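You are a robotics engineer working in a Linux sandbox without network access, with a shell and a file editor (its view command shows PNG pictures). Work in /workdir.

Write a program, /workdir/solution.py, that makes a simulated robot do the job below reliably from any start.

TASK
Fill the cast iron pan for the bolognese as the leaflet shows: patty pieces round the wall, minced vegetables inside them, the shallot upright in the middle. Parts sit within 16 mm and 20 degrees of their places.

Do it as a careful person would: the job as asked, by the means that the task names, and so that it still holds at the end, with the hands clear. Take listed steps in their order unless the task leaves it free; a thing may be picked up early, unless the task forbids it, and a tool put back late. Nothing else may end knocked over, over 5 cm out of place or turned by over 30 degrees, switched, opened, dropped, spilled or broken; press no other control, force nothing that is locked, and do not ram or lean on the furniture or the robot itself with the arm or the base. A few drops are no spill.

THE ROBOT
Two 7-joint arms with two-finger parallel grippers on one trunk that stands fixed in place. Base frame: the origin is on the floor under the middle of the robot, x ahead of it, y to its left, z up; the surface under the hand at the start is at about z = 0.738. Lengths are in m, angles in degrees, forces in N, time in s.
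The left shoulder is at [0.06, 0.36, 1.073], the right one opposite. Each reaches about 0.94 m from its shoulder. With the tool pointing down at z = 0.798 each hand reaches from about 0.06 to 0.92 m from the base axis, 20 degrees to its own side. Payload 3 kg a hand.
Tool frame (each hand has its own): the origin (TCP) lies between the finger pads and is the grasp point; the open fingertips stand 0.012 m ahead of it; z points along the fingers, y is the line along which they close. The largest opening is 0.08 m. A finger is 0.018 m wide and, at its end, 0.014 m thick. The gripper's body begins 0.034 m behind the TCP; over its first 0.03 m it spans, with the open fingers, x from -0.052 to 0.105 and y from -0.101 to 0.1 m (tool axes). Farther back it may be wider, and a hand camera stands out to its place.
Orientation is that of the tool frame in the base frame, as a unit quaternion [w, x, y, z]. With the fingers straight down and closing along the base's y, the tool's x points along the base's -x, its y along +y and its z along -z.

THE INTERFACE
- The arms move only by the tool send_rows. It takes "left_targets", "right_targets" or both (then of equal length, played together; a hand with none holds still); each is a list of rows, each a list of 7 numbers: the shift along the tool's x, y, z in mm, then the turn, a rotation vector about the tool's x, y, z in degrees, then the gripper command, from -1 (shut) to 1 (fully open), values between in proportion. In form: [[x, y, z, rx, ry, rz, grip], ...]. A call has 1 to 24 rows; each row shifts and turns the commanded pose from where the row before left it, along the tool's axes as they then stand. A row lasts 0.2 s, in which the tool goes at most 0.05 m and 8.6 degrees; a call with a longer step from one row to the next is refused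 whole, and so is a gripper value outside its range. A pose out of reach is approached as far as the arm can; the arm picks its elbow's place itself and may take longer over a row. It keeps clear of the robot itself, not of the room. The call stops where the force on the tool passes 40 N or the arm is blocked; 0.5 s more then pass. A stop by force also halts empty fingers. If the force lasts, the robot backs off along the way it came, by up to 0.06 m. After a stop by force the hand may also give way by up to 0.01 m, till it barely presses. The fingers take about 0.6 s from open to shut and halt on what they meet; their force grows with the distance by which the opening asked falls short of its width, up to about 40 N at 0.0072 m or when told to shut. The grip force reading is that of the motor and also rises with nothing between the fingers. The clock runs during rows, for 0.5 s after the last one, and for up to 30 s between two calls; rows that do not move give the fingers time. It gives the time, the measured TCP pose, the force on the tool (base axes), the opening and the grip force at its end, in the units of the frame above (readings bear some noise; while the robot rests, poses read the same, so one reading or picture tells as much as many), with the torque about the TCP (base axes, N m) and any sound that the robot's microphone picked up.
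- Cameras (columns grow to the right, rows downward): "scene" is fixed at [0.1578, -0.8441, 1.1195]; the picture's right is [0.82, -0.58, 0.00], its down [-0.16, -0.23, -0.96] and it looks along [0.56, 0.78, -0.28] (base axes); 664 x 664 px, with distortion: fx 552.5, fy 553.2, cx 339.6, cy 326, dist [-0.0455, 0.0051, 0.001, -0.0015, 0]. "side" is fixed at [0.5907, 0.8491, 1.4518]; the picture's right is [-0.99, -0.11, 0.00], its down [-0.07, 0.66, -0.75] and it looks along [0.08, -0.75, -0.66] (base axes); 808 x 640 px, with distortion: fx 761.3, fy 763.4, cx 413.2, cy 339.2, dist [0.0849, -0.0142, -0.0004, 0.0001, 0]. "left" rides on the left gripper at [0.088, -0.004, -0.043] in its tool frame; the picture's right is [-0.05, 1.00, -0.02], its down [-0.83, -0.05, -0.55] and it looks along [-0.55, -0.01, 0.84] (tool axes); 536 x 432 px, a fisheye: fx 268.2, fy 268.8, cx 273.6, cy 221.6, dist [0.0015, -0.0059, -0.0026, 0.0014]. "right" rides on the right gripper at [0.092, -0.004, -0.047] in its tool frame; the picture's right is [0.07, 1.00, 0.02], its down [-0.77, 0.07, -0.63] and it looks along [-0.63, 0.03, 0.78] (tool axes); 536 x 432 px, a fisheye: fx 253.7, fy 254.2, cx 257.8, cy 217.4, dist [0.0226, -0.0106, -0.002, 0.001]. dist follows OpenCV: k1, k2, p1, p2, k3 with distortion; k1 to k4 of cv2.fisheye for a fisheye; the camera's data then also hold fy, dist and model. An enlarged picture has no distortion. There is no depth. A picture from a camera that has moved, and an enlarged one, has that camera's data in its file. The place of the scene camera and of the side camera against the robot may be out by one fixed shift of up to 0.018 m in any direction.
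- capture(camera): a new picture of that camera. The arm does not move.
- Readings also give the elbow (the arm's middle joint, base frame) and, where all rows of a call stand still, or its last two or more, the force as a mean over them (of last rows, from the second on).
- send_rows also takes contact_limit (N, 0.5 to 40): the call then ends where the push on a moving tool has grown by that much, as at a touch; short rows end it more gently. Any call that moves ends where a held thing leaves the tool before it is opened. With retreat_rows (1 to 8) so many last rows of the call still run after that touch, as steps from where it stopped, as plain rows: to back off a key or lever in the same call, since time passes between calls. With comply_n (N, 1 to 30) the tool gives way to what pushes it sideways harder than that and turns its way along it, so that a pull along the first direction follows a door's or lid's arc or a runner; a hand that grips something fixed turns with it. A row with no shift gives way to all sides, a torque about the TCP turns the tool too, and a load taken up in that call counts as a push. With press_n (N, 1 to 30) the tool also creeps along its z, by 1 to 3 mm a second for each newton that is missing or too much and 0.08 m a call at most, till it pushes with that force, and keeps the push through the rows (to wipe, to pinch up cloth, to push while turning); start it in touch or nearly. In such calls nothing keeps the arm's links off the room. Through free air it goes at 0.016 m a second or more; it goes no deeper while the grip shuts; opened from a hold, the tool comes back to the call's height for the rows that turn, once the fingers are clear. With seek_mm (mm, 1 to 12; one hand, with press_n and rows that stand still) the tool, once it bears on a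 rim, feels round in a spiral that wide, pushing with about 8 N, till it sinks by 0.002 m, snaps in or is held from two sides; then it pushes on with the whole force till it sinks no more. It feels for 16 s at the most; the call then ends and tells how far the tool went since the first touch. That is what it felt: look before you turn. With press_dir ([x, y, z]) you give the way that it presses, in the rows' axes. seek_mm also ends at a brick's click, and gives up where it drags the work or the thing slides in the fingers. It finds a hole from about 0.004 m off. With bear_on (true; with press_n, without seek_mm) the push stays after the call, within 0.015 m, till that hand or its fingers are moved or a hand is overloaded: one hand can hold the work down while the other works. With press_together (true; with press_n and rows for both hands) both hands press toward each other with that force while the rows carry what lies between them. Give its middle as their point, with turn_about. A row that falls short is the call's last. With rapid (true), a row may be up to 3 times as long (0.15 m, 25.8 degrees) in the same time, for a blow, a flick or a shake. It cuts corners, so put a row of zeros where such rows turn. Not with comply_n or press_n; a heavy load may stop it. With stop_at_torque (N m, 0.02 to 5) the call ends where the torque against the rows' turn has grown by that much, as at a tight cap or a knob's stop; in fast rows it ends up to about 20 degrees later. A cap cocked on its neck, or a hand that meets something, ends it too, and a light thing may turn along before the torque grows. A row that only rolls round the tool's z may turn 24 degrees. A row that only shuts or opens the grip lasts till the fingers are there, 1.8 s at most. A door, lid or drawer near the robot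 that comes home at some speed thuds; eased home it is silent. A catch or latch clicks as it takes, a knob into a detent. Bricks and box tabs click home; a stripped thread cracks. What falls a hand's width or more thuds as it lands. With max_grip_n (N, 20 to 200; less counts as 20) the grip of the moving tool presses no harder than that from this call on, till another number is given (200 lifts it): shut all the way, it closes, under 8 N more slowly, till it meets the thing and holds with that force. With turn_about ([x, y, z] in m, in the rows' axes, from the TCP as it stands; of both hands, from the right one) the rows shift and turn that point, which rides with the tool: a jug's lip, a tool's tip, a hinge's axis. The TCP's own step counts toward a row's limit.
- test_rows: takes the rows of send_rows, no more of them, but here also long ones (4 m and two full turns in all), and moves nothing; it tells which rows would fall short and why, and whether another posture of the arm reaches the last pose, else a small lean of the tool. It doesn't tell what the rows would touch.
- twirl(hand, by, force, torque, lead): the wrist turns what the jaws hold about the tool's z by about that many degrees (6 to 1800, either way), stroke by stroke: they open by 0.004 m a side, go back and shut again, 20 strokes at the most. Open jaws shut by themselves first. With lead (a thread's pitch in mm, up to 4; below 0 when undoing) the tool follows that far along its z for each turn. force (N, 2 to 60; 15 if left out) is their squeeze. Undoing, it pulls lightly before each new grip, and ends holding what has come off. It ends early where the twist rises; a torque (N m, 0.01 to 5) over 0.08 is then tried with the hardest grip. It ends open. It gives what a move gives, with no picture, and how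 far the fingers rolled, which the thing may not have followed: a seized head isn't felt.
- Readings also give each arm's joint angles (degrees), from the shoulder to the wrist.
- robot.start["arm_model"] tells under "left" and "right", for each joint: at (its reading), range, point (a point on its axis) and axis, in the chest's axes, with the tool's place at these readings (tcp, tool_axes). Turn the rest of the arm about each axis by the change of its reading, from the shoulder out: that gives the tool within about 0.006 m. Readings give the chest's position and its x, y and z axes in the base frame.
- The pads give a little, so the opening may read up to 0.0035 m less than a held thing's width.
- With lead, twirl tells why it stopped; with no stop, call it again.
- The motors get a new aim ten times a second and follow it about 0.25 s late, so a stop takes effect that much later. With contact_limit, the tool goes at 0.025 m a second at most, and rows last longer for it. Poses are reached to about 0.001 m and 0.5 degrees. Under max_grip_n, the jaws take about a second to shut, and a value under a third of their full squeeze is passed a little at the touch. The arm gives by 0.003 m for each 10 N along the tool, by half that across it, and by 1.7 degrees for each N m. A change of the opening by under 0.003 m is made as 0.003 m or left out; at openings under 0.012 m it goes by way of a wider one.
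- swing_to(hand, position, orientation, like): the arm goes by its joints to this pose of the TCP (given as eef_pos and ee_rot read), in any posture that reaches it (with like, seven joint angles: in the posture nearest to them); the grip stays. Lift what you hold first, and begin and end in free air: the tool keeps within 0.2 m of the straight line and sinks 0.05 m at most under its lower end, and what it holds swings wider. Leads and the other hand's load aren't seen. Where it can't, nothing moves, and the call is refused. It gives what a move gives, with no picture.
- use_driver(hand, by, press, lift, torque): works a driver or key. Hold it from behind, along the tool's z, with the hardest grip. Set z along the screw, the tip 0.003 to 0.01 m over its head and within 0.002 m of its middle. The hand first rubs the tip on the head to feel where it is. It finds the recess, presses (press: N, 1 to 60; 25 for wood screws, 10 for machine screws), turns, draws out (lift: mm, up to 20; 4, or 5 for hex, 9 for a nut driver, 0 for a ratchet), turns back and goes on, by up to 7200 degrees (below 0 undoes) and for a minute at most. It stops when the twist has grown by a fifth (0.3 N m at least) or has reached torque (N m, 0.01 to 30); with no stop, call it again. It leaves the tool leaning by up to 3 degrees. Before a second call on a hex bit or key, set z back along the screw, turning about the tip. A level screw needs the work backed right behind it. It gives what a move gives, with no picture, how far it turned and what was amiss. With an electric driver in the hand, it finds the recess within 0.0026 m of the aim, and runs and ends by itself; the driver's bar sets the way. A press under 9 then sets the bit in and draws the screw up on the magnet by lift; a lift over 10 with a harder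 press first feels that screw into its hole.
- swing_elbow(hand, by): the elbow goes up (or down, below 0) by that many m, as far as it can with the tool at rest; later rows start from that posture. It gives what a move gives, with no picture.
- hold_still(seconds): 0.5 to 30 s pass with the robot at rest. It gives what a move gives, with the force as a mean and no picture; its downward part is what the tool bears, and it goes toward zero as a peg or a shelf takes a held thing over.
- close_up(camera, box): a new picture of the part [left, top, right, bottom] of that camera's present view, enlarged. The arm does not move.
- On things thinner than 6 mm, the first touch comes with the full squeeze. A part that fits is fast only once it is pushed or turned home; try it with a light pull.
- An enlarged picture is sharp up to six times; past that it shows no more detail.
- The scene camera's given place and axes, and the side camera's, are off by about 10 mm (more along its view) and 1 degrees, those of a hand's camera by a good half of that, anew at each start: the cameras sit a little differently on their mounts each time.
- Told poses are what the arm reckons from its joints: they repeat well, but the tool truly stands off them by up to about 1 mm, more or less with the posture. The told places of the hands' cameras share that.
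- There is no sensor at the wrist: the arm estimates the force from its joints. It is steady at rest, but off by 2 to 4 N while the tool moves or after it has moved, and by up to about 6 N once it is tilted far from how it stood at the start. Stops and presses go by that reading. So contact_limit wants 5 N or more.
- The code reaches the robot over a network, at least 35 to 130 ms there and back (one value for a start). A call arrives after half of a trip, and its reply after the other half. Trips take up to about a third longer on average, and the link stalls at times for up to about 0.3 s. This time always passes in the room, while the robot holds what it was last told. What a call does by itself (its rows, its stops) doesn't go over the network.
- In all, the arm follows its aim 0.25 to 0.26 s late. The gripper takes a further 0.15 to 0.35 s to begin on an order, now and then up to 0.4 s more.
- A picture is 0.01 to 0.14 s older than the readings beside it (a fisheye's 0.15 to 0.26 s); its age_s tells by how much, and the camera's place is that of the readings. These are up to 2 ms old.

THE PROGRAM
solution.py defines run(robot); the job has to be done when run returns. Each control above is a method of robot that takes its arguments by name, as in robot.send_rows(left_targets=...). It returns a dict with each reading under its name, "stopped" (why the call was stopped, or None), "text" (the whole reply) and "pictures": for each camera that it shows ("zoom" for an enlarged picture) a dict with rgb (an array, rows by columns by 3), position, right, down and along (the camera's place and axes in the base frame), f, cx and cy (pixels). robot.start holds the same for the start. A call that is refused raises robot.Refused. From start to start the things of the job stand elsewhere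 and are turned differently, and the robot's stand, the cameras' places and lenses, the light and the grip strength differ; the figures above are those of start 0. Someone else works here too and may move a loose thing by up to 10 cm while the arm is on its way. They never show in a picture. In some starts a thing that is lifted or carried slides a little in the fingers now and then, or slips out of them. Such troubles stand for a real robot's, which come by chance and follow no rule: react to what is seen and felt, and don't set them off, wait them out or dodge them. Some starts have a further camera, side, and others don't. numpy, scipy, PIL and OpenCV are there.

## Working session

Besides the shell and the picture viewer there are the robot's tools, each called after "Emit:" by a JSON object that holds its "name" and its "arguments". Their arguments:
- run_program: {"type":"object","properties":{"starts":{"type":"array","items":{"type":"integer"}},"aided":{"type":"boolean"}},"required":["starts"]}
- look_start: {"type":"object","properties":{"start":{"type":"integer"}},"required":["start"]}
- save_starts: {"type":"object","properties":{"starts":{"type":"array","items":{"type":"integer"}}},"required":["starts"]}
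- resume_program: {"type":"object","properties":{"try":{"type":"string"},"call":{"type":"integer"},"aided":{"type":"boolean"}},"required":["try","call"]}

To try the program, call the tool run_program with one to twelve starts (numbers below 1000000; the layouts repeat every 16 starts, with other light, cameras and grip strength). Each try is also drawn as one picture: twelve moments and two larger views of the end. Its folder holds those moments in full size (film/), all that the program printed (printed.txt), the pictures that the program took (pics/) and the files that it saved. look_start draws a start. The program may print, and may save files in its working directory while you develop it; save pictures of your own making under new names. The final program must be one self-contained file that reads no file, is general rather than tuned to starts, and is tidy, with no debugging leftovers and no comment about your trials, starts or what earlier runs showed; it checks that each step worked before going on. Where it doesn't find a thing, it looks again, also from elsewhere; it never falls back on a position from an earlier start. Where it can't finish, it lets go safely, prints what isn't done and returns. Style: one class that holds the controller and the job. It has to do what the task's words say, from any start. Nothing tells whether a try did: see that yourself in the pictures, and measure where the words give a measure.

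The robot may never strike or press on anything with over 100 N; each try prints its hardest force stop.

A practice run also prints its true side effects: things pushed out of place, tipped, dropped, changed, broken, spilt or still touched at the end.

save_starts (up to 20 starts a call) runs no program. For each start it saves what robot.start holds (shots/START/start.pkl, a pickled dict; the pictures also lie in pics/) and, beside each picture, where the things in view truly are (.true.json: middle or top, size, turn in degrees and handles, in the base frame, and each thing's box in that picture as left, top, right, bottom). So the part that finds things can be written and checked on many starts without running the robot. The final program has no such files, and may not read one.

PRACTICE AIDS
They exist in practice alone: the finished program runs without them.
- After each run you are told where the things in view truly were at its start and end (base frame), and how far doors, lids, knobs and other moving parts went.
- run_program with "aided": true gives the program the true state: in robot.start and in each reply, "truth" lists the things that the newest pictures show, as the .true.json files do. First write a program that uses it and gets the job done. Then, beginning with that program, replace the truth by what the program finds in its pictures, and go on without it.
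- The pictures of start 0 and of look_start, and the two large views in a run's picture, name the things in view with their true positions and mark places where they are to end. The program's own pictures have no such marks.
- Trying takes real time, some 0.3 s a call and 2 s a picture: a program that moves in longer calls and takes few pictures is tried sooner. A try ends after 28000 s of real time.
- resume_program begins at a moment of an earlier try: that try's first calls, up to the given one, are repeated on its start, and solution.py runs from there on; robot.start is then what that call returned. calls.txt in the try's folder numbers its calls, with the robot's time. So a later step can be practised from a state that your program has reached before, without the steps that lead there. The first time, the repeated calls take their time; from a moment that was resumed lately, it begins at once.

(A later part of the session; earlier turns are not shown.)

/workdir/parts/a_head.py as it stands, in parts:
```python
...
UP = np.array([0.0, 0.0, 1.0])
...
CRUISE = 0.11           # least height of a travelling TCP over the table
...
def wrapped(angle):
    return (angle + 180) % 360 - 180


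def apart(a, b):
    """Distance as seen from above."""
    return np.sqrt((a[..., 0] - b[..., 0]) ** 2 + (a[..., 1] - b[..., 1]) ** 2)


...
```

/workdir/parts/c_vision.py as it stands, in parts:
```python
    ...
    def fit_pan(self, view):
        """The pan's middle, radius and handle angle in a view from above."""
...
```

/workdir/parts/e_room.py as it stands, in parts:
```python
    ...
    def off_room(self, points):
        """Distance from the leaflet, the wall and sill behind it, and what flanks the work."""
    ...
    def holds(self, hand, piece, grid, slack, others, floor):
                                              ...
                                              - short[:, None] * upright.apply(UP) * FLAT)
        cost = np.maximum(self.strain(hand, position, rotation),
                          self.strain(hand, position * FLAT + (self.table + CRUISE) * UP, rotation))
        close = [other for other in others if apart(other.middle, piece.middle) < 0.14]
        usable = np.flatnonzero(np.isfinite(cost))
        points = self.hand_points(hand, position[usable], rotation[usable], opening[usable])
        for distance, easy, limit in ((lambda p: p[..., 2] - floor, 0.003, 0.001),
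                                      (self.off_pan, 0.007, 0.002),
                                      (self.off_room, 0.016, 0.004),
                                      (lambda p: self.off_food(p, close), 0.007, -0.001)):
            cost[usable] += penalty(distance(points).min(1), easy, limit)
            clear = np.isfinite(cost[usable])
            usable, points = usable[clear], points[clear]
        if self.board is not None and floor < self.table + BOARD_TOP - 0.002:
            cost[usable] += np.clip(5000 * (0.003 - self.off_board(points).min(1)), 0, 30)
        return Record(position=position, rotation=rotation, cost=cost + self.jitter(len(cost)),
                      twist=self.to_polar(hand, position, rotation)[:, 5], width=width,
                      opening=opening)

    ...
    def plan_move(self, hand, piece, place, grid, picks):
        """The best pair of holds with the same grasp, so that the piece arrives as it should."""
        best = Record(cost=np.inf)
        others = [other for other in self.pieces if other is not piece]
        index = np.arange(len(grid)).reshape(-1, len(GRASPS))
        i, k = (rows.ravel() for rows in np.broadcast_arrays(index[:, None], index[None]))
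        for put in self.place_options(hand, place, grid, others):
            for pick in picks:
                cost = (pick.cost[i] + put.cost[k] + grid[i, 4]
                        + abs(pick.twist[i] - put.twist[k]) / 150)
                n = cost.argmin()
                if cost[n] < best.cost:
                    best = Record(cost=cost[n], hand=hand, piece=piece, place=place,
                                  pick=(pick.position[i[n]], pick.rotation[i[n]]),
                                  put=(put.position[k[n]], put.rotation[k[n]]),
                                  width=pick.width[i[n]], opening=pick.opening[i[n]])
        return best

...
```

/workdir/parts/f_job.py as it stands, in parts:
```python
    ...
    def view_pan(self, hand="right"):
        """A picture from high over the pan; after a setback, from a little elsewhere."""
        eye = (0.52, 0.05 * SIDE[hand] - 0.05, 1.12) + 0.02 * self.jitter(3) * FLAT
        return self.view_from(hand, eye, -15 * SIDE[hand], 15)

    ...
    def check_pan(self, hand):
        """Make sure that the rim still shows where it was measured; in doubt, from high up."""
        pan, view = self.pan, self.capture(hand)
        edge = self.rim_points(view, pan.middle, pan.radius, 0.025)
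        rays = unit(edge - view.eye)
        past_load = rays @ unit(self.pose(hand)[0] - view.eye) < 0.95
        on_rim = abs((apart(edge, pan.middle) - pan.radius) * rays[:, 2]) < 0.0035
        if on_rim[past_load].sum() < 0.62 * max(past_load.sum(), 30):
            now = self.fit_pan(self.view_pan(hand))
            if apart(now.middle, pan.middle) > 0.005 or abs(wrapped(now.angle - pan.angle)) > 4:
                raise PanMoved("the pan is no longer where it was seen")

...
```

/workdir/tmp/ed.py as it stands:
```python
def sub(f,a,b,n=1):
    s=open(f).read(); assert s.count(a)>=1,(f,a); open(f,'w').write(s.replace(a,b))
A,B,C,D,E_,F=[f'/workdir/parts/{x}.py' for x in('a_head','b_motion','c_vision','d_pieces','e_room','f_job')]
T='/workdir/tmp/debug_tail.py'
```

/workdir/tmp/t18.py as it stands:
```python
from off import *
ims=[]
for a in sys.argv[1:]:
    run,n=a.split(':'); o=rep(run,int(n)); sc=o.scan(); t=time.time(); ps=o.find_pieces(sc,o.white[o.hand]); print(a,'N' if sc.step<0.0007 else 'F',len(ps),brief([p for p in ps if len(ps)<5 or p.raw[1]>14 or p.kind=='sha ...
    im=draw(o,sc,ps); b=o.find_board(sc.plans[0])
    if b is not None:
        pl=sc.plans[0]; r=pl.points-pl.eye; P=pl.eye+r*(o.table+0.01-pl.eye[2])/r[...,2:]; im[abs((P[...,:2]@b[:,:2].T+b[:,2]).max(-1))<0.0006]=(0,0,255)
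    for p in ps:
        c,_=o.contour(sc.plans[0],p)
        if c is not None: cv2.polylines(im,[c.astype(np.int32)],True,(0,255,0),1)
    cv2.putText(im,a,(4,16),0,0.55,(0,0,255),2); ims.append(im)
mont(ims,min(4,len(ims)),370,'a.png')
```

Emit:
{"name": "run_program", "arguments": {"starts": [306,309,311,314,315,316,318,319], "aided": true}}

```text
start 306: the program ran to its end; ended at 1392 s after 920 calls; force stops 0; side effects: none; picture: runs/026_start306/film.png
truly, at the start (base frame, m): cast iron pan middle [0.642, -0.071, 0.762], turned -97.0 degrees; patty piece middle [0.563, -0.398, 0.753], turned 102.0 degrees; patty piece middle [0.555, 0.332, 0.753], turned 130.0 degrees; patty piece middle [0.657, -0.368, 0.753], turned -13.0 degrees; patty piece middle [0.495, 0.253, 0.753], turned -152.0 degrees; patty piece middle [0.495, -0.397, 0.753], turned 127.0 degrees; patty piece middle [0.49, 0.305, 0.753], turned 52.0 degrees; patty piece middle [0.712, -0.516, 0.753], turned 31.0 degrees; patty piece middle [0.629, 0.147, 0.753], turned -44.0 degrees; patty piece middle [0.715, -0.471, 0.753], turned 92.0 degrees; patty piece middle [0.544, 0.231, 0.753], turned 117.0 degrees; minced carrot portion middle [0.719, -0.405, 0.752], turned -18.0 degrees; minced celery portion middle [0.565, -0.492, 0.752], turned 58.0 degrees; minced onion portion middle [0.761, 0.342, 0.752], turned 65.0 degrees; minced carrot portion middle [0.612, -0.431, 0.752], turned -17.0 degrees; minced celery portion middle [0.699, 0.352, 0.752], turned -9.0 degrees
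truly, at the end (base frame, m): cast iron pan middle [0.642, -0.071, 0.762], turned -97.0 degrees; patty piece middle [0.742, -0.053, 0.749], turned -18.0 degrees; patty piece middle [0.717, -0.002, 0.749], turned 96.0 degrees; patty piece middle [0.571, -0.147, 0.749], turned 59.0 degrees; patty piece middle [0.551, -0.028, 0.749], turned -17.0 degrees; patty piece middle [0.689, -0.161, 0.749], turned -153.0 degrees; patty piece middle [0.592, 0.018, 0.749], turned 32.0 degrees; patty piece middle [0.735, -0.117, 0.749], turned 73.0 degrees; patty piece middle [0.645, 0.028, 0.749], turned -120.0 degrees; patty piece middle [0.628, -0.172, 0.749], turned 71.0 degrees; patty piece middle [0.54, -0.093, 0.749], turned 108.0 degrees; minced carrot portion middle [0.647, -0.027, 0.748], turned 12.0 degrees; minced celery portion middle [0.677, -0.1, 0.748], turned 87.0 degrees; minced onion portion middle [0.682, -0.054, 0.748], turned 35.0 degrees; minced carrot portion middle [0.635, -0.118, 0.748], turned 13.0 degrees; minced celery portion middle [0.603, -0.044, 0.748], turned -48.0 degrees
Trying again: the right hand has no clear way
Trying again: the right hand has no clear way
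Trying again: the patty slipped from the fingers
Trying again: the patty is no longer where it was seen
Trying again: the celery slipped from the fingers
Trying again: the onion slipped from the fingers
Trying again: no piece can be brought to an open place
Trying again: no piece can be brought to an open place
Trying again: no piece can be brought to an open place
Trying again: no piece can be brought to an open place
Trying again: no piece can be brought to an open place
Trying again: no piece can be brought to an open place
Trying again: no piece can be brought to an open place
Trying again: no piece can be brought to an open place
Trying again: no piece can be brought to an open place
Trying again: no piece can be brought to an open place
Trying again: no piece can be brought to an open place
Not done: the pan still lacks 1 onion, 1 shallot

start 309: the program ran to its end; ended at 1484 s after 988 calls; force stops 0; side effects: none; picture: runs/026_start309/film.png
truly, at the start (base frame, m): cast iron pan middle [0.669, -0.013, 0.766], turned -83.0 degrees; patty piece middle [0.847, -0.302, 0.759], turned -84.0 degrees; patty piece middle [0.535, 0.372, 0.759], turned -62.0 degrees; patty piece middle [0.704, -0.41, 0.759], turned 122.0 degrees; patty piece middle [0.514, 0.278, 0.759], turned -54.0 degrees; patty piece middle [0.656, -0.374, 0.759], turned 44.0 degrees; patty piece middle [0.554, 0.208, 0.759], turned -61.0 degrees; patty piece middle [0.615, -0.41, 0.759], turned -37.0 degrees; patty piece middle [0.647, 0.386, 0.759], turned 20.0 degrees; patty piece middle [0.891, -0.368, 0.759], turned 172.0 degrees; patty piece middle [0.639, 0.204, 0.759], turned -118.0 degrees; minced carrot portion middle [0.743, 0.426, 0.758], turned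 3.0 degrees; minced celery portion middle [0.703, -0.332, 0.758], turned 83.0 degrees; minced onion portion middle [0.727, -0.225, 0.758], turned -59.0 degrees; minced carrot portion middle [0.8, 0.415, 0.758], turned 105.0 degrees; minced celery portion middle [0.789, 0.234, 0.758], turned 174.0 degrees
truly, at the end (base frame, m): cast iron pan middle [0.669, -0.013, 0.766], turned -83.0 degrees; patty piece middle [0.765, -0.032, 0.754], turned -63.0 degrees; patty piece middle [0.76, 0.027, 0.754], turned -162.0 degrees; patty piece middle [0.581, -0.054, 0.754], turned 174.0 degrees; patty piece middle [0.663, 0.08, 0.754], turned -85.0 degrees; patty piece middle [0.577, 0.004, 0.754], turned 44.0 degrees; patty piece middle [0.736, -0.083, 0.754], turned -180.0 degrees; patty piece middle [0.622, -0.1, 0.754], turned -6.0 degrees; patty piece middle [0.719, 0.071, 0.754], turned 5.0 degrees; patty piece middle [0.682, -0.11, 0.754], turned 131.0 degrees; patty piece middle [0.605, 0.057, 0.754], turned -129.0 degrees; minced carrot portion middle [0.677, -0.057, 0.753], turned -45.0 degrees; minced celery portion middle [0.71, -0.031, 0.753], turned 115.0 degrees; minced onion portion middle [0.707, 0.01, 0.753], turned -39.0 degrees; minced carrot portion middle [0.665, 0.028, 0.753], turned 75.0 degrees; minced celery portion middle [0.634, 0.002, 0.753], turned 114.0 degrees
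Trying again: the patty slipped from the fingers
Trying again: the celery slipped from the fingers
Trying again: the carrot slipped from the fingers
The pan is filled.

start 311: the program ran to its end; ended at 6667 s after 4976 calls; force stops 0; side effects: none; picture: runs/026_start311/film.png
truly, at the start (base frame, m): cast iron pan middle [0.632, -0.037, 0.772], turned -92.0 degrees; patty piece middle [0.442, -0.429, 0.765], turned 124.0 degrees; patty piece middle [0.547, 0.417, 0.765], turned -58.0 degrees; patty piece middle [0.701, -0.404, 0.765], turned -176.0 degrees; patty piece middle [0.636, 0.398, 0.765], turned -89.0 degrees; patty piece middle [0.552, -0.289, 0.765], turned 161.0 degrees; patty piece middle [0.625, 0.355, 0.765], turned 6.0 degrees; patty piece middle [0.666, -0.326, 0.765], turned 76.0 degrees; patty piece middle [0.605, 0.206, 0.765], turned -134.0 degrees; patty piece middle [0.539, -0.227, 0.765], turned -17.0 degrees; patty piece middle [0.523, 0.306, 0.765], turned -65.0 degrees; minced carrot portion middle [0.789, -0.328, 0.764], turned 99.0 degrees; minced celery portion middle [0.577, -0.363, 0.764], turned 177.0 degrees; minced onion portion middle [0.569, -0.448, 0.764], turned 5.0 degrees; minced carrot portion middle [0.735, 0.436, 0.755], turned -17.0 degrees; minced celery portion middle [0.826, 0.363, 0.764], turned -141.0 degrees
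truly, at the end (base frame, m): cast iron pan middle [0.632, -0.037, 0.772], turned -92.0 degrees; patty piece middle [0.717, -0.069, 0.761], turned -176.0 degrees; patty piece middle [0.542, -0.063, 0.761], turned -79.0 degrees; patty piece middle [0.68, -0.115, 0.761], turned -136.0 degrees; patty piece middle [0.58, 0.04, 0.761], turned -119.0 degrees; patty piece middle [0.628, -0.129, 0.761], turned -178.0 degrees; patty piece middle [0.69, 0.033, 0.761], turned -25.0 degrees; patty piece middle [0.575, -0.109, 0.761], turned 172.0 degrees; patty piece middle [0.545, -0.005, 0.761], turned -154.0 degrees; patty piece middle [0.615, -0.173, 0.807], turned -12.0 degrees; patty piece middle [0.636, 0.054, 0.761], turned -124.0 degrees; minced carrot portion middle [0.789, -0.328, 0.764], turned 99.0 degrees; minced celery portion middle [0.577, -0.363, 0.764], turned 177.0 degrees; minced onion portion middle [0.569, -0.448, 0.764], turned 5.0 degrees; minced carrot portion middle [0.735, 0.436, 0.755], turned -17.0 degrees; minced celery portion middle [0.826, 0.363, 0.764], turned -141.0 degrees
Trying again: the patty slipped from the fingers
Trying again: the patty slipped from the fingers
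Trying again: the fingers did not get down beside the patty
Trying again: no piece can be brought to an open place
Trying again: no piece can be brought to an open place
Trying again: no piece can be brought to an open place
Trying again: no piece can be brought to an open place
Trying again: no piece can be brought to an open place
Trying again: no piece can be brought to an open place
Trying again: no piece can be brought to an open place
Trying again: no piece can be brought to an open place
Trying again: no piece can be brought to an open place
Trying again: no piece can be brought to an open place
Trying again: no piece can be brought to an open place
Trying again: no piece can be brought to an open place
Not done: the pan still lacks 1 patty, 2 carrot, 2 celery, 2 onion, 1 shallot

start 314: the program ran to its end; ended at 2256 s after 1559 calls; force stops 0; side effects: none; picture: runs/026_start314/film.png
truly, at the start (base frame, m): cast iron pan middle [0.684, -0.076, 0.772], turned -89.0 degrees; patty piece middle [0.685, -0.378, 0.764], turned 12.0 degrees; patty piece middle [0.62, 0.344, 0.764], turned 147.0 degrees; patty piece middle [0.469, -0.41, 0.764], turned -129.0 degrees; patty piece middle [0.713, 0.144, 0.764], turned -58.0 degrees; patty piece middle [0.623, -0.3, 0.764], turned -48.0 degrees; patty piece middle [0.616, 0.134, 0.764], turned 122.0 degrees; patty piece middle [0.553, -0.492, 0.764], turned -107.0 degrees; patty piece middle [0.588, 0.165, 0.764], turned 117.0 degrees; patty piece middle [0.529, -0.311, 0.764], turned 56.0 degrees; patty piece middle [0.687, 0.357, 0.764], turned -94.0 degrees; minced carrot portion middle [0.854, 0.145, 0.763], turned -35.0 degrees; minced celery portion middle [0.737, -0.456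, 0.763], turned -61.0 degrees; minced onion portion middle [0.756, 0.246, 0.763], turned -10.0 degrees; minced carrot portion middle [0.687, -0.467, 0.763], turned -34.0 degrees; minced celery portion middle [0.864, 0.317, 0.763], turned 1.0 degrees
truly, at the end (base frame, m): cast iron pan middle [0.684, -0.076, 0.772], turned -89.0 degrees; patty piece middle [0.778, -0.106, 0.76], turned 63.0 degrees; patty piece middle [0.74, 0.005, 0.76], turned 147.0 degrees; patty piece middle [0.743, -0.157, 0.76], turned -19.0 degrees; patty piece middle [0.624, 0.001, 0.76], turned -57.0 degrees; patty piece middle [0.686, -0.177, 0.76], turned -38.0 degrees; patty piece middle [0.588, -0.049, 0.76], turned -145.0 degrees; patty piece middle [0.59, -0.109, 0.76], turned -66.0 degrees; patty piece middle [0.681, 0.022, 0.76], turned 107.0 degrees; patty piece middle [0.627, -0.158, 0.76], turned 75.0 degrees; patty piece middle [0.777, -0.044, 0.76], turned -134.0 degrees; minced carrot portion middle [0.683, -0.034, 0.759], turned 89.0 degrees; minced celery portion middle [0.723, -0.098, 0.759], turned -25.0 degrees; minced onion portion middle [0.721, -0.055, 0.759], turned -30.0 degrees; minced carrot portion middle [0.684, -0.121, 0.759], turned 5.0 degrees; minced celery portion middle [0.645, -0.057, 0.759], turned 101.0 degrees
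Trying again: the patty slipped from the fingers
Trying again: the patty slipped from the fingers
Trying again: the carrot slipped from the fingers
Trying again: no piece can be brought to an open place
Trying again: no piece can be brought to an open place
Trying again: the shallot is no longer where it was seen
Trying again: no piece can be brought to an open place
Trying again: no piece can be brought to an open place
Trying again: no piece can be brought to an open place
Trying again: no piece can be brought to an open place
Trying again: no piece can be brought to an open place
Trying again: no piece can be brought to an open place
Trying again: no piece can be brought to an open place
Trying again: no piece can be brought to an open place
Trying again: no piece can be brought to an open place
Trying again: no piece can be brought to an open place
Trying again: no piece can be brought to an open place
Not done: the pan still lacks 1 shallot

start 315: the program ran to its end; ended at 6437 s after 4625 calls; force stops 0; side effects: none; picture: runs/026_start315/film.png
truly, at the start (base frame, m): cast iron pan middle [0.704, -0.046, 0.763], turned -71.0 degrees; patty piece middle [0.766, -0.484, 0.755], turned 138.0 degrees; patty piece middle [0.561, 0.408, 0.755], turned 169.0 degrees; patty piece middle [0.613, -0.373, 0.755], turned 142.0 degrees; patty piece middle [0.56, 0.296, 0.755], turned 169.0 degrees; patty piece middle [0.655, -0.447, 0.755], turned 144.0 degrees; patty piece middle [0.6, 0.174, 0.755], turned 6.0 degrees; patty piece middle [0.838, -0.46, 0.755], turned 154.0 degrees; patty piece middle [0.529, 0.178, 0.755], turned -136.0 degrees; patty piece middle [0.708, -0.301, 0.755], turned -164.0 degrees; patty piece middle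 [0.68, 0.394, 0.755], turned -14.0 degrees; minced carrot portion middle [0.871, -0.349, 0.754], turned -58.0 degrees; minced celery portion middle [0.854, -0.277, 0.754], turned 164.0 degrees; minced onion portion middle [0.758, 0.385, 0.754], turned -108.0 degrees; minced carrot portion middle [0.711, 0.163, 0.754], turned 179.0 degrees; minced celery portion middle [0.889, -0.436, 0.754], turned -117.0 degrees
truly, at the end (base frame, m): cast iron pan middle [0.704, -0.046, 0.763], turned -71.0 degrees; patty piece middle [0.806, -0.046, 0.751], turned -152.0 degrees; patty piece middle [0.737, 0.05, 0.751], turned 139.0 degrees; patty piece middle [0.626, -0.109, 0.751], turned 163.0 degrees; patty piece middle [0.621, 0.01, 0.751], turned 139.0 degrees; patty piece middle [0.788, -0.105, 0.751], turned 175.0 degrees; patty piece middle [0.788, 0.014, 0.751], turned -75.0 degrees; patty piece middle [0.738, -0.144, 0.751], turned 114.0 degrees; patty piece middle [0.672, 0.048, 0.751], turned -138.0 degrees; patty piece middle [0.676, -0.145, 0.751], turned -155.0 degrees; patty piece middle [0.604, -0.05, 0.751], turned -164.0 degrees; minced carrot portion middle [0.721, -0.09, 0.75], turned -99.0 degrees; minced celery portion middle [0.854, -0.096, 0.749], turned -166.0 degrees; minced onion portion middle [0.736, -0.015, 0.75], turned -76.0 degrees; minced carrot portion middle [0.691, -0.007, 0.75], turned 170.0 degrees; minced celery portion middle [0.751, -0.058, 0.75], turned -98.0 degrees
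Trying again: the pan is no longer where it was seen
Trying again: the patty slipped from the fingers
Trying again: the pan is no longer where it was seen
Trying again: the celery slipped from the fingers
Trying again: no piece can be brought to an open place
Trying again: no piece can be brought to an open place
Trying again: no piece can be brought to an open place
Trying again: no piece can be brought to an open place
Trying again: no piece can be brought to an open place
Trying again: no piece can be brought to an open place
Trying again: no piece can be brought to an open place
Trying again: no piece can be brought to an open place
Trying again: no piece can be brought to an open place
Trying again: no piece can be brought to an open place
Trying again: no piece can be brought to an open place
Trying again: no piece can be brought to an open place
Not done: the pan still lacks 1 celery, 1 shallot

start 316: the program ran to its end; ended at 1060 s after 625 calls; force stops 0; side effects: none; picture: runs/026_start316/film.png
truly, at the start (base frame, m): cast iron pan middle [0.691, -0.165, 0.777], turned -86.0 degrees; patty piece middle [0.553, -0.395, 0.763], turned 98.0 degrees; patty piece middle [0.615, 0.248, 0.768], turned 82.0 degrees; patty piece middle [0.577, -0.517, 0.768], turned -65.0 degrees; patty piece middle [0.636, 0.056, 0.768], turned -42.0 degrees; patty piece middle [0.713, -0.544, 0.768], turned 122.0 degrees; patty piece middle [0.553, 0.08, 0.768], turned -108.0 degrees; patty piece middle [0.733, -0.381, 0.768], turned 83.0 degrees; patty piece middle [0.677, 0.208, 0.768], turned -29.0 degrees; patty piece middle [0.864, -0.452, 0.768], turned -165.0 degrees; patty piece middle [0.571, 0.156, 0.768], turned 40.0 degrees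; minced carrot portion middle [0.843, 0.172, 0.766], turned 178.0 degrees; minced celery portion middle [0.782, 0.064, 0.766], turned 167.0 degrees; minced onion portion middle [0.768, -0.539, 0.766], turned 0.0 degrees; minced carrot portion middle [0.818, -0.474, 0.766], turned 17.0 degrees; minced celery portion middle [0.761, -0.605, 0.766], turned 176.0 degrees
truly, at the end (base frame, m): cast iron pan middle [0.691, -0.165, 0.777], turned -86.0 degrees; patty piece middle [0.79, -0.124, 0.764], turned -162.0 degrees; patty piece middle [0.686, -0.061, 0.764], turned 62.0 degrees; patty piece middle [0.763, -0.246, 0.764], turned -25.0 degrees; patty piece middle [0.64, -0.256, 0.764], turned -71.0 degrees; patty piece middle [0.702, -0.266, 0.764], turned 163.0 degrees; patty piece middle [0.586, -0.167, 0.764], turned 103.0 degrees; patty piece middle [0.796, -0.188, 0.764], turned 122.0 degrees; patty piece middle [0.625, -0.086, 0.764], turned -59.0 degrees; patty piece middle [0.748, -0.076, 0.764], turned -115.0 degrees; patty piece middle [0.598, -0.21, 0.764], turned 41.0 degrees; minced carrot portion middle [0.843, 0.172, 0.766], turned 178.0 degrees; minced celery portion middle [0.782, 0.064, 0.766], turned 167.0 degrees; minced onion portion middle [0.768, -0.539, 0.766], turned 0.0 degrees; minced carrot portion middle [0.818, -0.474, 0.766], turned 17.0 degrees; minced celery portion middle [0.761, -0.605, 0.766], turned 176.0 degrees
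Trying again: the patty slipped from the fingers
Trying again: no piece can be brought to an open place
Trying again: no piece can be brought to an open place
Trying again: no piece can be brought to an open place
Trying again: no piece can be brought to an open place
Trying again: no piece can be brought to an open place
Trying again: no piece can be brought to an open place
Trying again: no piece can be brought to an open place
Trying again: no piece can be brought to an open place
Trying again: no piece can be brought to an open place
Trying again: no piece can be brought to an open place
Trying again: no piece can be brought to an open place
Trying again: no piece can be brought to an open place
Not done: the pan still lacks 1 patty, 2 carrot, 2 celery, 2 onion, 1 shallot

start 318: the program ran to its end; ended at 5977 s after 4093 calls; force stops 0; side effects: none; picture: runs/026_start318/film.png
truly, at the start (base frame, m): cast iron pan middle [0.723, -0.09, 0.776], turned -96.0 degrees; patty piece middle [0.906, -0.355, 0.768], turned -31.0 degrees; patty piece middle [0.642, 0.338, 0.768], turned 68.0 degrees; patty piece middle [0.674, -0.417, 0.768], turned 109.0 degrees; patty piece middle [0.591, 0.25, 0.768], turned 108.0 degrees; patty piece middle [0.749, -0.517, 0.768], turned -14.0 degrees; patty piece middle [0.588, 0.161, 0.768], turned -139.0 degrees; patty piece middle [0.634, -0.373, 0.768], turned -67.0 degrees; patty piece middle [0.682, 0.129, 0.768], turned 165.0 degrees; patty piece middle [0.719, -0.317, 0.768], turned 22.0 degrees; patty piece middle [0.65, 0.199, 0.768], turned -112.0 degrees; minced carrot portion middle [0.745, 0.26, 0.767], turned -51.0 degrees; minced celery portion middle [0.816, 0.286, 0.767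], turned -45.0 degrees; minced onion portion middle [0.663, -0.541, 0.767], turned 24.0 degrees; minced carrot portion middle [0.692, -0.501, 0.767], turned 12.0 degrees; minced celery portion middle [0.759, 0.394, 0.758], turned -72.0 degrees
truly, at the end (base frame, m): cast iron pan middle [0.723, -0.09, 0.776], turned -96.0 degrees; patty piece middle [0.713, -0.189, 0.763], turned -112.0 degrees; patty piece middle [0.629, -0.111, 0.763], turned 29.0 degrees; patty piece middle [0.722, -0.246, 0.759], turned -84.0 degrees; patty piece middle [0.674, -0.005, 0.763], turned 88.0 degrees; patty piece middle [0.813, -0.13, 0.763], turned 35.0 degrees; patty piece middle [0.788, -0.018, 0.763], turned -150.0 degrees; patty piece middle [0.773, -0.177, 0.763], turned -57.0 degrees; patty piece middle [0.632, -0.052, 0.763], turned 164.0 degrees; patty piece middle [0.658, -0.162, 0.763], turned 33.0 degrees; patty piece middle [0.733, 0.007, 0.763], turned -123.0 degrees; minced carrot portion middle [0.745, 0.26, 0.767], turned -51.0 degrees; minced celery portion middle [0.816, 0.286, 0.767], turned -45.0 degrees; minced onion portion middle [0.663, -0.541, 0.767], turned 24.0 degrees; minced carrot portion middle [0.692, -0.501, 0.767], turned 12.0 degrees; minced celery portion middle [0.759, 0.394, 0.758], turned -72.0 degrees
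Trying again: the patty slipped from the fingers
Trying again: no piece can be brought to an open place
Trying again: no piece can be brought to an open place
Trying again: no piece can be brought to an open place
Trying again: no piece can be brought to an open place
Trying again: no piece can be brought to an open place
Trying again: no piece can be brought to an open place
Trying again: no piece can be brought to an open place
Trying again: no piece can be brought to an open place
Trying again: no piece can be brought to an open place
Trying again: no piece can be brought to an open place
Trying again: no piece can be brought to an open place
Trying again: no piece can be brought to an open place
Not done: the pan still lacks 1 patty, 2 carrot, 2 celery, 2 onion, 1 shallot

start 319: the program ran to its end; ended at 5472 s after 4109 calls; force stops 0; side effects: none; picture: runs/026_start319/film.png
truly, at the start (base frame, m): cast iron pan middle [0.697, 0.0, 0.758], turned -92.0 degrees; patty piece middle [0.8, -0.322, 0.751], turned 132.0 degrees; patty piece middle [0.632, 0.376, 0.751], turned 16.0 degrees; patty piece middle [0.889, -0.359, 0.751], turned -69.0 degrees; patty piece middle [0.69, 0.311, 0.751], turned -149.0 degrees; patty piece middle [0.633, -0.421, 0.751], turned 60.0 degrees; patty piece middle [0.547, 0.207, 0.746], turned 122.0 degrees; patty piece middle [0.822, -0.205, 0.751], turned 10.0 degrees; patty piece middle [0.59, 0.313, 0.751], turned 53.0 degrees; patty piece middle [0.668, -0.381, 0.751], turned 52.0 degrees; patty piece middle [0.608, 0.238, 0.751], turned -170.0 degrees; minced carrot portion middle [0.786, 0.347, 0.751], turned -170.0 degrees; minced celery portion middle [0.732, -0.301, 0.751], turned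 -10.0 degrees; minced onion portion middle [0.88, -0.268, 0.751], turned 42.0 degrees; minced carrot portion middle [0.736, 0.486, 0.74], turned -155.0 degrees; minced celery portion middle [0.807, 0.388, 0.751], turned -69.0 degrees
truly, at the end (base frame, m): cast iron pan middle [0.697, 0.0, 0.758], turned -92.0 degrees; patty piece middle [0.787, -0.036, 0.746], turned -60.0 degrees; patty piece middle [0.646, 0.075, 0.746], turned -13.0 degrees; patty piece middle [0.605, -0.027, 0.746], turned 170.0 degrees; patty piece middle [0.755, 0.073, 0.746], turned -169.0 degrees; patty piece middle [0.701, -0.158, 0.75], turned -13.0 degrees; patty piece middle [0.7, 0.093, 0.746], turned 130.0 degrees; patty piece middle [0.692, -0.099, 0.746], turned 20.0 degrees; patty piece middle [0.611, 0.03, 0.746], turned 24.0 degrees; patty piece middle [0.638, -0.077, 0.746], turned 32.0 degrees; patty piece middle [0.791, 0.023, 0.746], turned 100.0 degrees; minced carrot portion middle [0.786, 0.347, 0.751], turned -170.0 degrees; minced celery portion middle [0.76, -0.304, 0.751], turned -28.0 degrees; minced onion portion middle [0.88, -0.268, 0.751], turned 42.0 degrees; minced carrot portion middle [0.736, 0.486, 0.74], turned -155.0 degrees; minced celery portion middle [0.807, 0.388, 0.751], turned -69.0 degrees
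Trying again: the patty slipped from the fingers
Trying again: the patty slipped from the fingers
Trying again: no piece can be brought to an open place
Trying again: no piece can be brought to an open place
Trying again: no piece can be brought to an open place
Trying again: no piece can be brought to an open place
Trying again: no piece can be brought to an open place
Trying again: no piece can be brought to an open place
Trying again: no piece can be brought to an open place
Trying again: no piece can be brought to an open place
Trying again: no piece can be brought to an open place
Trying again: no piece can be brought to an open place
Trying again: no piece can be brought to an open place
Trying again: no piece can be brought to an open place
Not done: the pan still lacks 1 patty, 2 carrot, 2 celery, 2 onion, 1 shallot
```

```bash
cd /workdir/runs; grep -B5 -A1 "no clear way" 026_start306/log.txt | cut -c1-230; echo; grep -B4 -A3 "pan is no longer" 026_start315/log.txt | cut -c1-200; head -5 026_start315/log.txt | cut -c1-200; for s in 306 311 314 315 316 318 319; do echo "== $s"; grep -A2 "slipped" 026_start$s/log.txt | grep LOOK | cut -c1-22 | tr '\n' ' '; done
```

```text
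[292] CREEP [ 0.5  0.4 27.5] [ 0.4 -0.2  1.1] 0.2 [-3.5, -2.9, -0.1]
[297] CARRY 40.3:2.0 40.3:1.5
[304] LOOK d21 F 0.3s pa(0.590,0.018 z6.4 t1 D1.1) pa(0.540,-0.094 z5.8 t5 D1.3) pa(0.709,0.003 z5.5 t10 D1.4)
[317] LOOK d22 N 0.8s ca(0.718,-0.404 z9.1 t2 D0.6) pa(0.714,-0.471 z9.5 t3 D1.2) pa(0.710,-0.514 z9.6 t6 D1.9)
[317] TAKE right patty [ 0.714 -0.471  0.754] t0 -> [ 0.628 -0.174  0.749] cost 2.1 slack 12 lean 42/42 rise 9.5/10.5
[322] PRINT Trying again: the right hand has no clear way
[329] LOOK d23 N 0.8s ca(0.718,-0.404 z8.0 t3 D0.6) pa(0.714,-0.472 z8.6 t4 D1.3) pa(0.711,-0.514 z8.9 t4 D1.6)
[329] TAKE right patty [ 0.714 -0.472  0.754] t0 -> [ 0.628 -0.174  0.749] cost 2.5 slack 12 lean 42/42 rise 9.5/10.5
[334] PRINT Trying again: the right hand has no clear way
[341] LOOK d24 N 0.7s ca(0.718,-0.404 z8.1 t3 D0.6) pa(0.714,-0.472 z8.9 t0 D1.5) pa(0.710,-0.514 z9.0 t5 D1.8)

[210] PINCH 39.1 48.0:0.0 45.0:0.1 41.9:0.1 39.7:1.6 39.8:1.8m True
[221] FITPAN [ 0.706 -0.045  0.   ] 0.1429 -92.5
[233] CREEP [-1.7  1.3 28.4] [0.2 0.2 0.6] 0.3 [-1.2, 0.6, 0.1]
[237] CARRY 39.7:2.2 39.7:1.4 39.7:1.1 39.7:1.6m
[237] PRINT Trying again: the pan is no longer where it was seen
[249] FITPAN [ 0.706 -0.049  0.   ] 0.144 -71.0
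[249] PAN [ 0.706 -0.049  0.   ] 0.144 -71.0 table 0.7329 leaf [ 0.892 -0.025  0.733] 0.221 60.2 {'right': array([ 0.006, -0.   ,  0.009,  0.008,  0.005,  0.004]), 'left': array([ 0.001, -0.002, -0.00
[255] LOOK d13 F 0.4s 
--
[696] PINCH 39.2 47.7:0.1 44.6:0.0 41.8:0.0 39.5:1.7 39.5:1.9m True
[708] FITPAN [ 0.712 -0.046  0.   ] 0.1455 -67.5
[715] CREEP [ 0.4  1.3 28.7] [0.2 0.4 0.2] 0.2 [1.3, 3.1, -2.5]
[720] CARRY 39.5:1.8 39.5:2.2 39.5:1.9
[720] PRINT Trying again: the pan is no longer where it was seen
[731] FITPAN [ 0.706 -0.049  0.   ] 0.144 -71.0
[731] PAN [ 0.706 -0.049  0.   ] 0.144 -71.0 table 0.7329 leaf [ 0.892 -0.025  0.733] 0.221 60.2 {'right': array([ 0.006, -0.   ,  0.009,  0.008,  0.005,  0.004]), 'left': array([ 0.001, -0.002, -0.00
[738] LOOK d50 F 1.0s pa(0.623,0.008 z4.4 t2 D1.1) pa(0.809,-0.048 z6.6 t2 D1.2) pa(0.628,-0.112 z6.2 t3 D1.2) pa(0.739,-0.147 z7.3 t5 D1.3)
[66] FITPAN [ 0.703 -0.049  0.   ] 0.142 -71.0
[74] STOP right stopped in row 23 (right hand): the force on the tool changed by as much as was asked; the commanded pose now lies on the row's line, as far along as the tool got [0.7034, -0.0492, 0.7
[74] CREEP [ 0.3 -0.  60.3] [ 0.4  0.1 22.4] 0.3 [-0.2, -1.0, 0.2]
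[75] ELBOW right [  5.  60.  26.  81. -31.  47.  42.] [22. 55.  4. 82. -5. 43. 28.] None [ 0.  -0.3  0.2] 0.1
[80] FITPAN [ 0.703 -0.05   0.   ] 0.142 -71.0
== 306
[484] LOOK d34 F 0.9s  [493] LOOK d35 N 0.6s  [882] LOOK d67 F 1.3s  [890] LOOK d68 F 2.2s  [1218] LOOK d88 F 2.2s == 311
[374] LOOK d24 F 1.1s  [381] LOOK d25 F 0.4s  [1053] LOOK d94 F 2.4s [1062] LOOK d95 F 2.1s == 314
[340] LOOK d23 F 1.4s  [348] LOOK d24 F 0.7s  [725] LOOK d52 F 1.0s  [1147] LOOK d79 F 2.4s [1156] LOOK d80 F 1.5s == 315
[656] LOOK d44 F 1.2s  [665] LOOK d45 N 0.5s  [1369] LOOK d94 F 0.7s [1376] LOOK d95 F 0.7s == 316
[646] LOOK d44 F 4.1s  [667] LOOK d45 N 0.2s  == 318
[390] LOOK d23 F 1.2s  [398] LOOK d24 F 0.7s  == 319
[342] LOOK d23 F 0.5s  [350] LOOK d24 N 0.1s  [639] LOOK d46 F 1.2s  [647] LOOK d47 F 0.4s  
```

```bash
cd /workdir/tmp; export OMP_NUM_THREADS=1 OPENBLAS_NUM_THREADS=1; python3 - <<'E'
from ed import *
sub(E_,"grid[i, 4]","grid[i, -1]")
sub(F,'''            now = self.fit_pan(self.view_pan(hand))
            if apart(now.middle, pan.middle) > 0.005 or abs(wrapped(now.angle - pan.angle)) > 4:
''','''            if apart(self.fit_pan(self.view_pan(hand)).middle, pan.middle) > 0.009:
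''')
sub(E_,'''                                      (self.off_room, 0.016, 0.004),
''','''                                      (self.off_room, 0.016, 0.004),
                                      (lambda p: self.off_room(p + CRUISE * UP), 0.008, 0.004),
''')
E
grep -A7 "carrot slipped" ../runs/026_start314/log.txt | cut -c1-100 | tail -3; grep "TAKE\|PRINT" ../runs/026_start314/log.txt | tail -22 | uniq -f1 | cut -c1-150;  grep -B4 "get down" ../runs/026_start311/log.txt | cut -c1-220; grep "LOOK.* N " ../runs/026_start314/log.txt | tail -3 | cut -c1-20; python3 t18.py 026_start306:88 026_start306:90 026_start311:94 026_start311:95 026_start315:94 026_start316:44 026_start316:45 026_start318:23 026_start318:24 026_start319:46 026_start319:47 026_start314:$(ls ../runs/026_start314 | grep scan | tail -1 | cut -c2-4) | cut -c1-150
```

```text
[1178] LOOK d83 F 0.1s 
[1186] LOOK d84 F 0.1s 
[1196] LOOK d85 F 0.1s 
[913] TAKE right celery [ 0.736 -0.455  0.764] t0 -> [ 0.722 -0.098  0.759] cost 2.1 slack 12 lean 0/0 rise 9.5/10.5
[986] TAKE left celery [0.864 0.317 0.764] t0 -> [ 0.645 -0.056  0.759] cost 3.1 slack 12 lean 12/12 rise 12.5/13.5
[1036] TAKE left onion [0.756 0.245 0.764] t0 -> [ 0.721 -0.054  0.759] cost 2.2 slack 12 lean 18/18 rise 12.5/13.5
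[1093] TAKE left carrot [0.854 0.144 0.764] t0 -> [ 0.682 -0.033  0.759] cost 7.7 slack 12 lean 18/18 rise 12.5/13.5
[1134] PRINT Trying again: the carrot slipped from the fingers
[1544] PRINT Trying again: no piece can be brought to an open place
[2040] TAKE left carrot [0.825 0.033 0.754] t0 -> [ 0.682 -0.033  0.759] cost 18.3 slack 12 lean 15/6 rise 12.3/13.5
[2100] TAKE left shallot [0.925 0.157 0.767] t0 -> [ 0.683 -0.077  0.772] cost 16.3 slack 12 lean 36/36 rise 9.5/10.5
[2107] PRINT Trying again: the shallot is no longer where it was seen
[2124] PRINT Trying again: no piece can be brought to an open place
[2243] PRINT Not done: the pan still lacks 1 shallot
[1442] LOOK d142 N 0.2s pa(0.648,-0.259 z10.5 t6 D1.2)
[1442] TAKE right patty [ 0.648 -0.259  0.765] t0 -> [ 0.574 -0.11   0.76 ] cost 3.5 slack 12 lean 12/12 rise 12.5/13.5
[1448] STOP right stopped in row 7 (right hand): the force on the tool changed by as much as was asked; the commanded pose now lies on the row's line, as far along as the tool got [0.6482, -0.2583, 0.7914] [1.3, 1.3, 1.6
[1448] CREEP [-0.6  0.1 33.2] [ 0.3  0.8 14.3] 0.5 [1.3, 1.3, 1.6]
[1452] PRINT Trying again: the fingers did not get down beside the patty
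[2212] LOOK d200 N 1
[2224] LOOK d201 N 1
[2235] LOOK d202 N 1
026_start306:88 F 15 on(0.681,-0.054 z5.8 t20 D2.4)
026_start306:90 N 2 on(0.688,0.034 z4.9 t3 D0.9) ca(0.646,-0.028 z4.7 t3 D1.0)
026_start311:94 F 7 pa(0.682,-0.116 z5.4 t17 D2.3) pa(0.632,-0.130 z2.4 t28 D2.7)
026_start311:95 F 8 pa(0.682,-0.115 z4.8 t16 D1.5) pa(0.720,-0.070 z4.9 t22 D2.1)
026_start315:94 F 11 
026_start316:44 F 5 pa(0.687,-0.061 z6.5 t15 D2.0)
026_start316:45 N 2 pa(0.685,-0.062 z8.5 t2 D1.5) pa(0.648,-0.082 z8.1 t5 D1.7)
026_start318:23 F 2 pa(0.713,-0.189 z5.7 t7 D1.5) on(0.849,-0.287 z10.5 t22 D1.5)
026_start318:24 F 3 pa(0.627,-0.112 z5.2 t4 D1.3) pa(0.672,-0.008 z5.6 t8 D1.6) pa(0.712,-0.190 z4.9 t6 D1.6)
026_start319:46 F 4 pa(0.787,-0.037 z5.2 t3 D1.0) pa(0.691,-0.099 z4.7 t4 D1.0) pa(0.702,0.092 z5.6 t1 D1.2) pa(0.793,0.022 z5.7 t4 D1.3)
026_start319:47 F 6 
026_start314:203 F 14 
```

View /workdir/tmp/a.png

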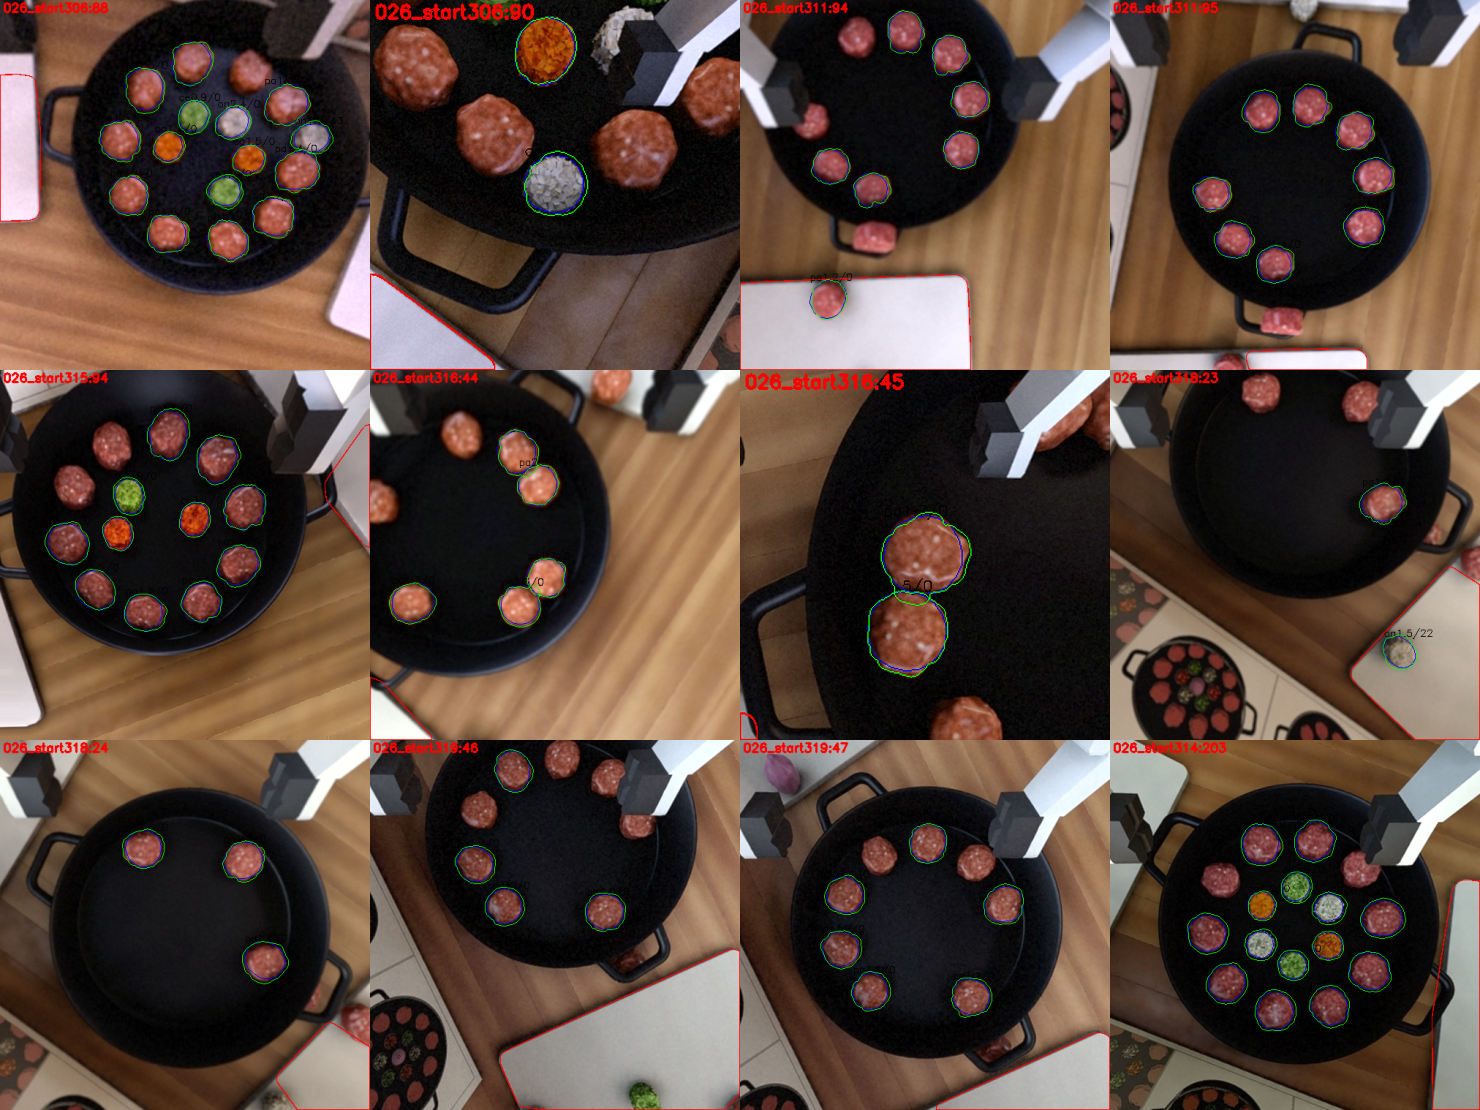

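```bash
cd /workdir/tmp; export OMP_NUM_THREADS=1 OPENBLAS_NUM_THREADS=1; grep "sh(" ../runs/026_start314/log.txt | sed 's/ [a-rt-z][a-z]([^)]*)//g' | awk '{k=substr($6,1,7) substr($6,10,4)} k!=p{print} {p=k}' | cut -c1-100 | head -20; awk -F'[][]' '$2>2085 && $2<2140' ../runs/026_start314/log.txt | cut -c1-200; grep "TAKE.*shallot" ../runs/024_start298/log.txt | cut -c1-120; ls ../runs/026_start314 | grep "d1[89]" | tr '\n' ' '
```

```text
[147] LOOK d8 F 0.8s sh(0.926,0.158 z0.3 t0 D1.5)
[2114] LOOK d191 N 1.0s sh(0.949,0.108 z-0.6 t0 D1.2)
[2136] LOOK d193 N 1.1s sh(0.950,0.108 z-0.2 t0 D1.1)
[2146] LOOK d194 N 1.0s sh(0.949,0.108 z-1.1 t0 D1.1)
[2168] LOOK d196 N 1.2s sh(0.950,0.108 z-0.6 t0 D1.1)
[2190] LOOK d198 N 0.6s sh(0.949,0.108 z-0.3 t0 D1.1)
[2212] LOOK d200 N 1.6s sh(0.950,0.108 z-0.4 t0 D1.2)
[2224] LOOK d201 N 1.2s sh(0.949,0.108 z-0.8 t0 D1.1)
[2235] LOOK d202 N 1.5s sh(0.950,0.108 z-0.2 t0 D1.2)
[2100] LOOK d189 N 0.6s sh(0.925,0.157 z-1.2 t0 D1.1)
[2100] TAKE left shallot [0.925 0.157 0.767] t0 -> [ 0.683 -0.077  0.772] cost 16.3 slack 12 lean 36/36 rise 9.5/10.5
[2107] PRINT Trying again: the shallot is no longer where it was seen
[2114] LOOK d191 N 1.0s sh(0.949,0.108 z-0.6 t0 D1.2)
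[2124] LOOK d192 N 1.1s sh(0.949,0.108 z-0.3 t0 D1.2)
[2124] PRINT Trying again: no piece can be brought to an open place
[2136] LOOK d193 N 1.1s sh(0.950,0.108 z-0.2 t0 D1.1)
[2136] PRINT Trying again: no piece can be brought to an open place
[1058] TAKE left shallot [0.926 0.157 0.767] t0 -> [ 0.683 -0.078  0.772] cost 21.3 slack 12 lean 33/33 rise 9.5/10.5
d180_scan.pkl d181_scan.pkl d182_scan.pkl d183_scan.pkl d184_scan.pkl d185_scan.pkl d186_piece.pkl d187_pan.pkl d188_scan.pkl d189_scan.pkl d190_piece.pkl d191_scan.pkl d192_scan.pkl d193_scan.pkl d194_scan.pkl d195_scan.pkl d196_scan.pkl d197_scan.pkl d198_scan.pkl d199_scan.pkl 
```

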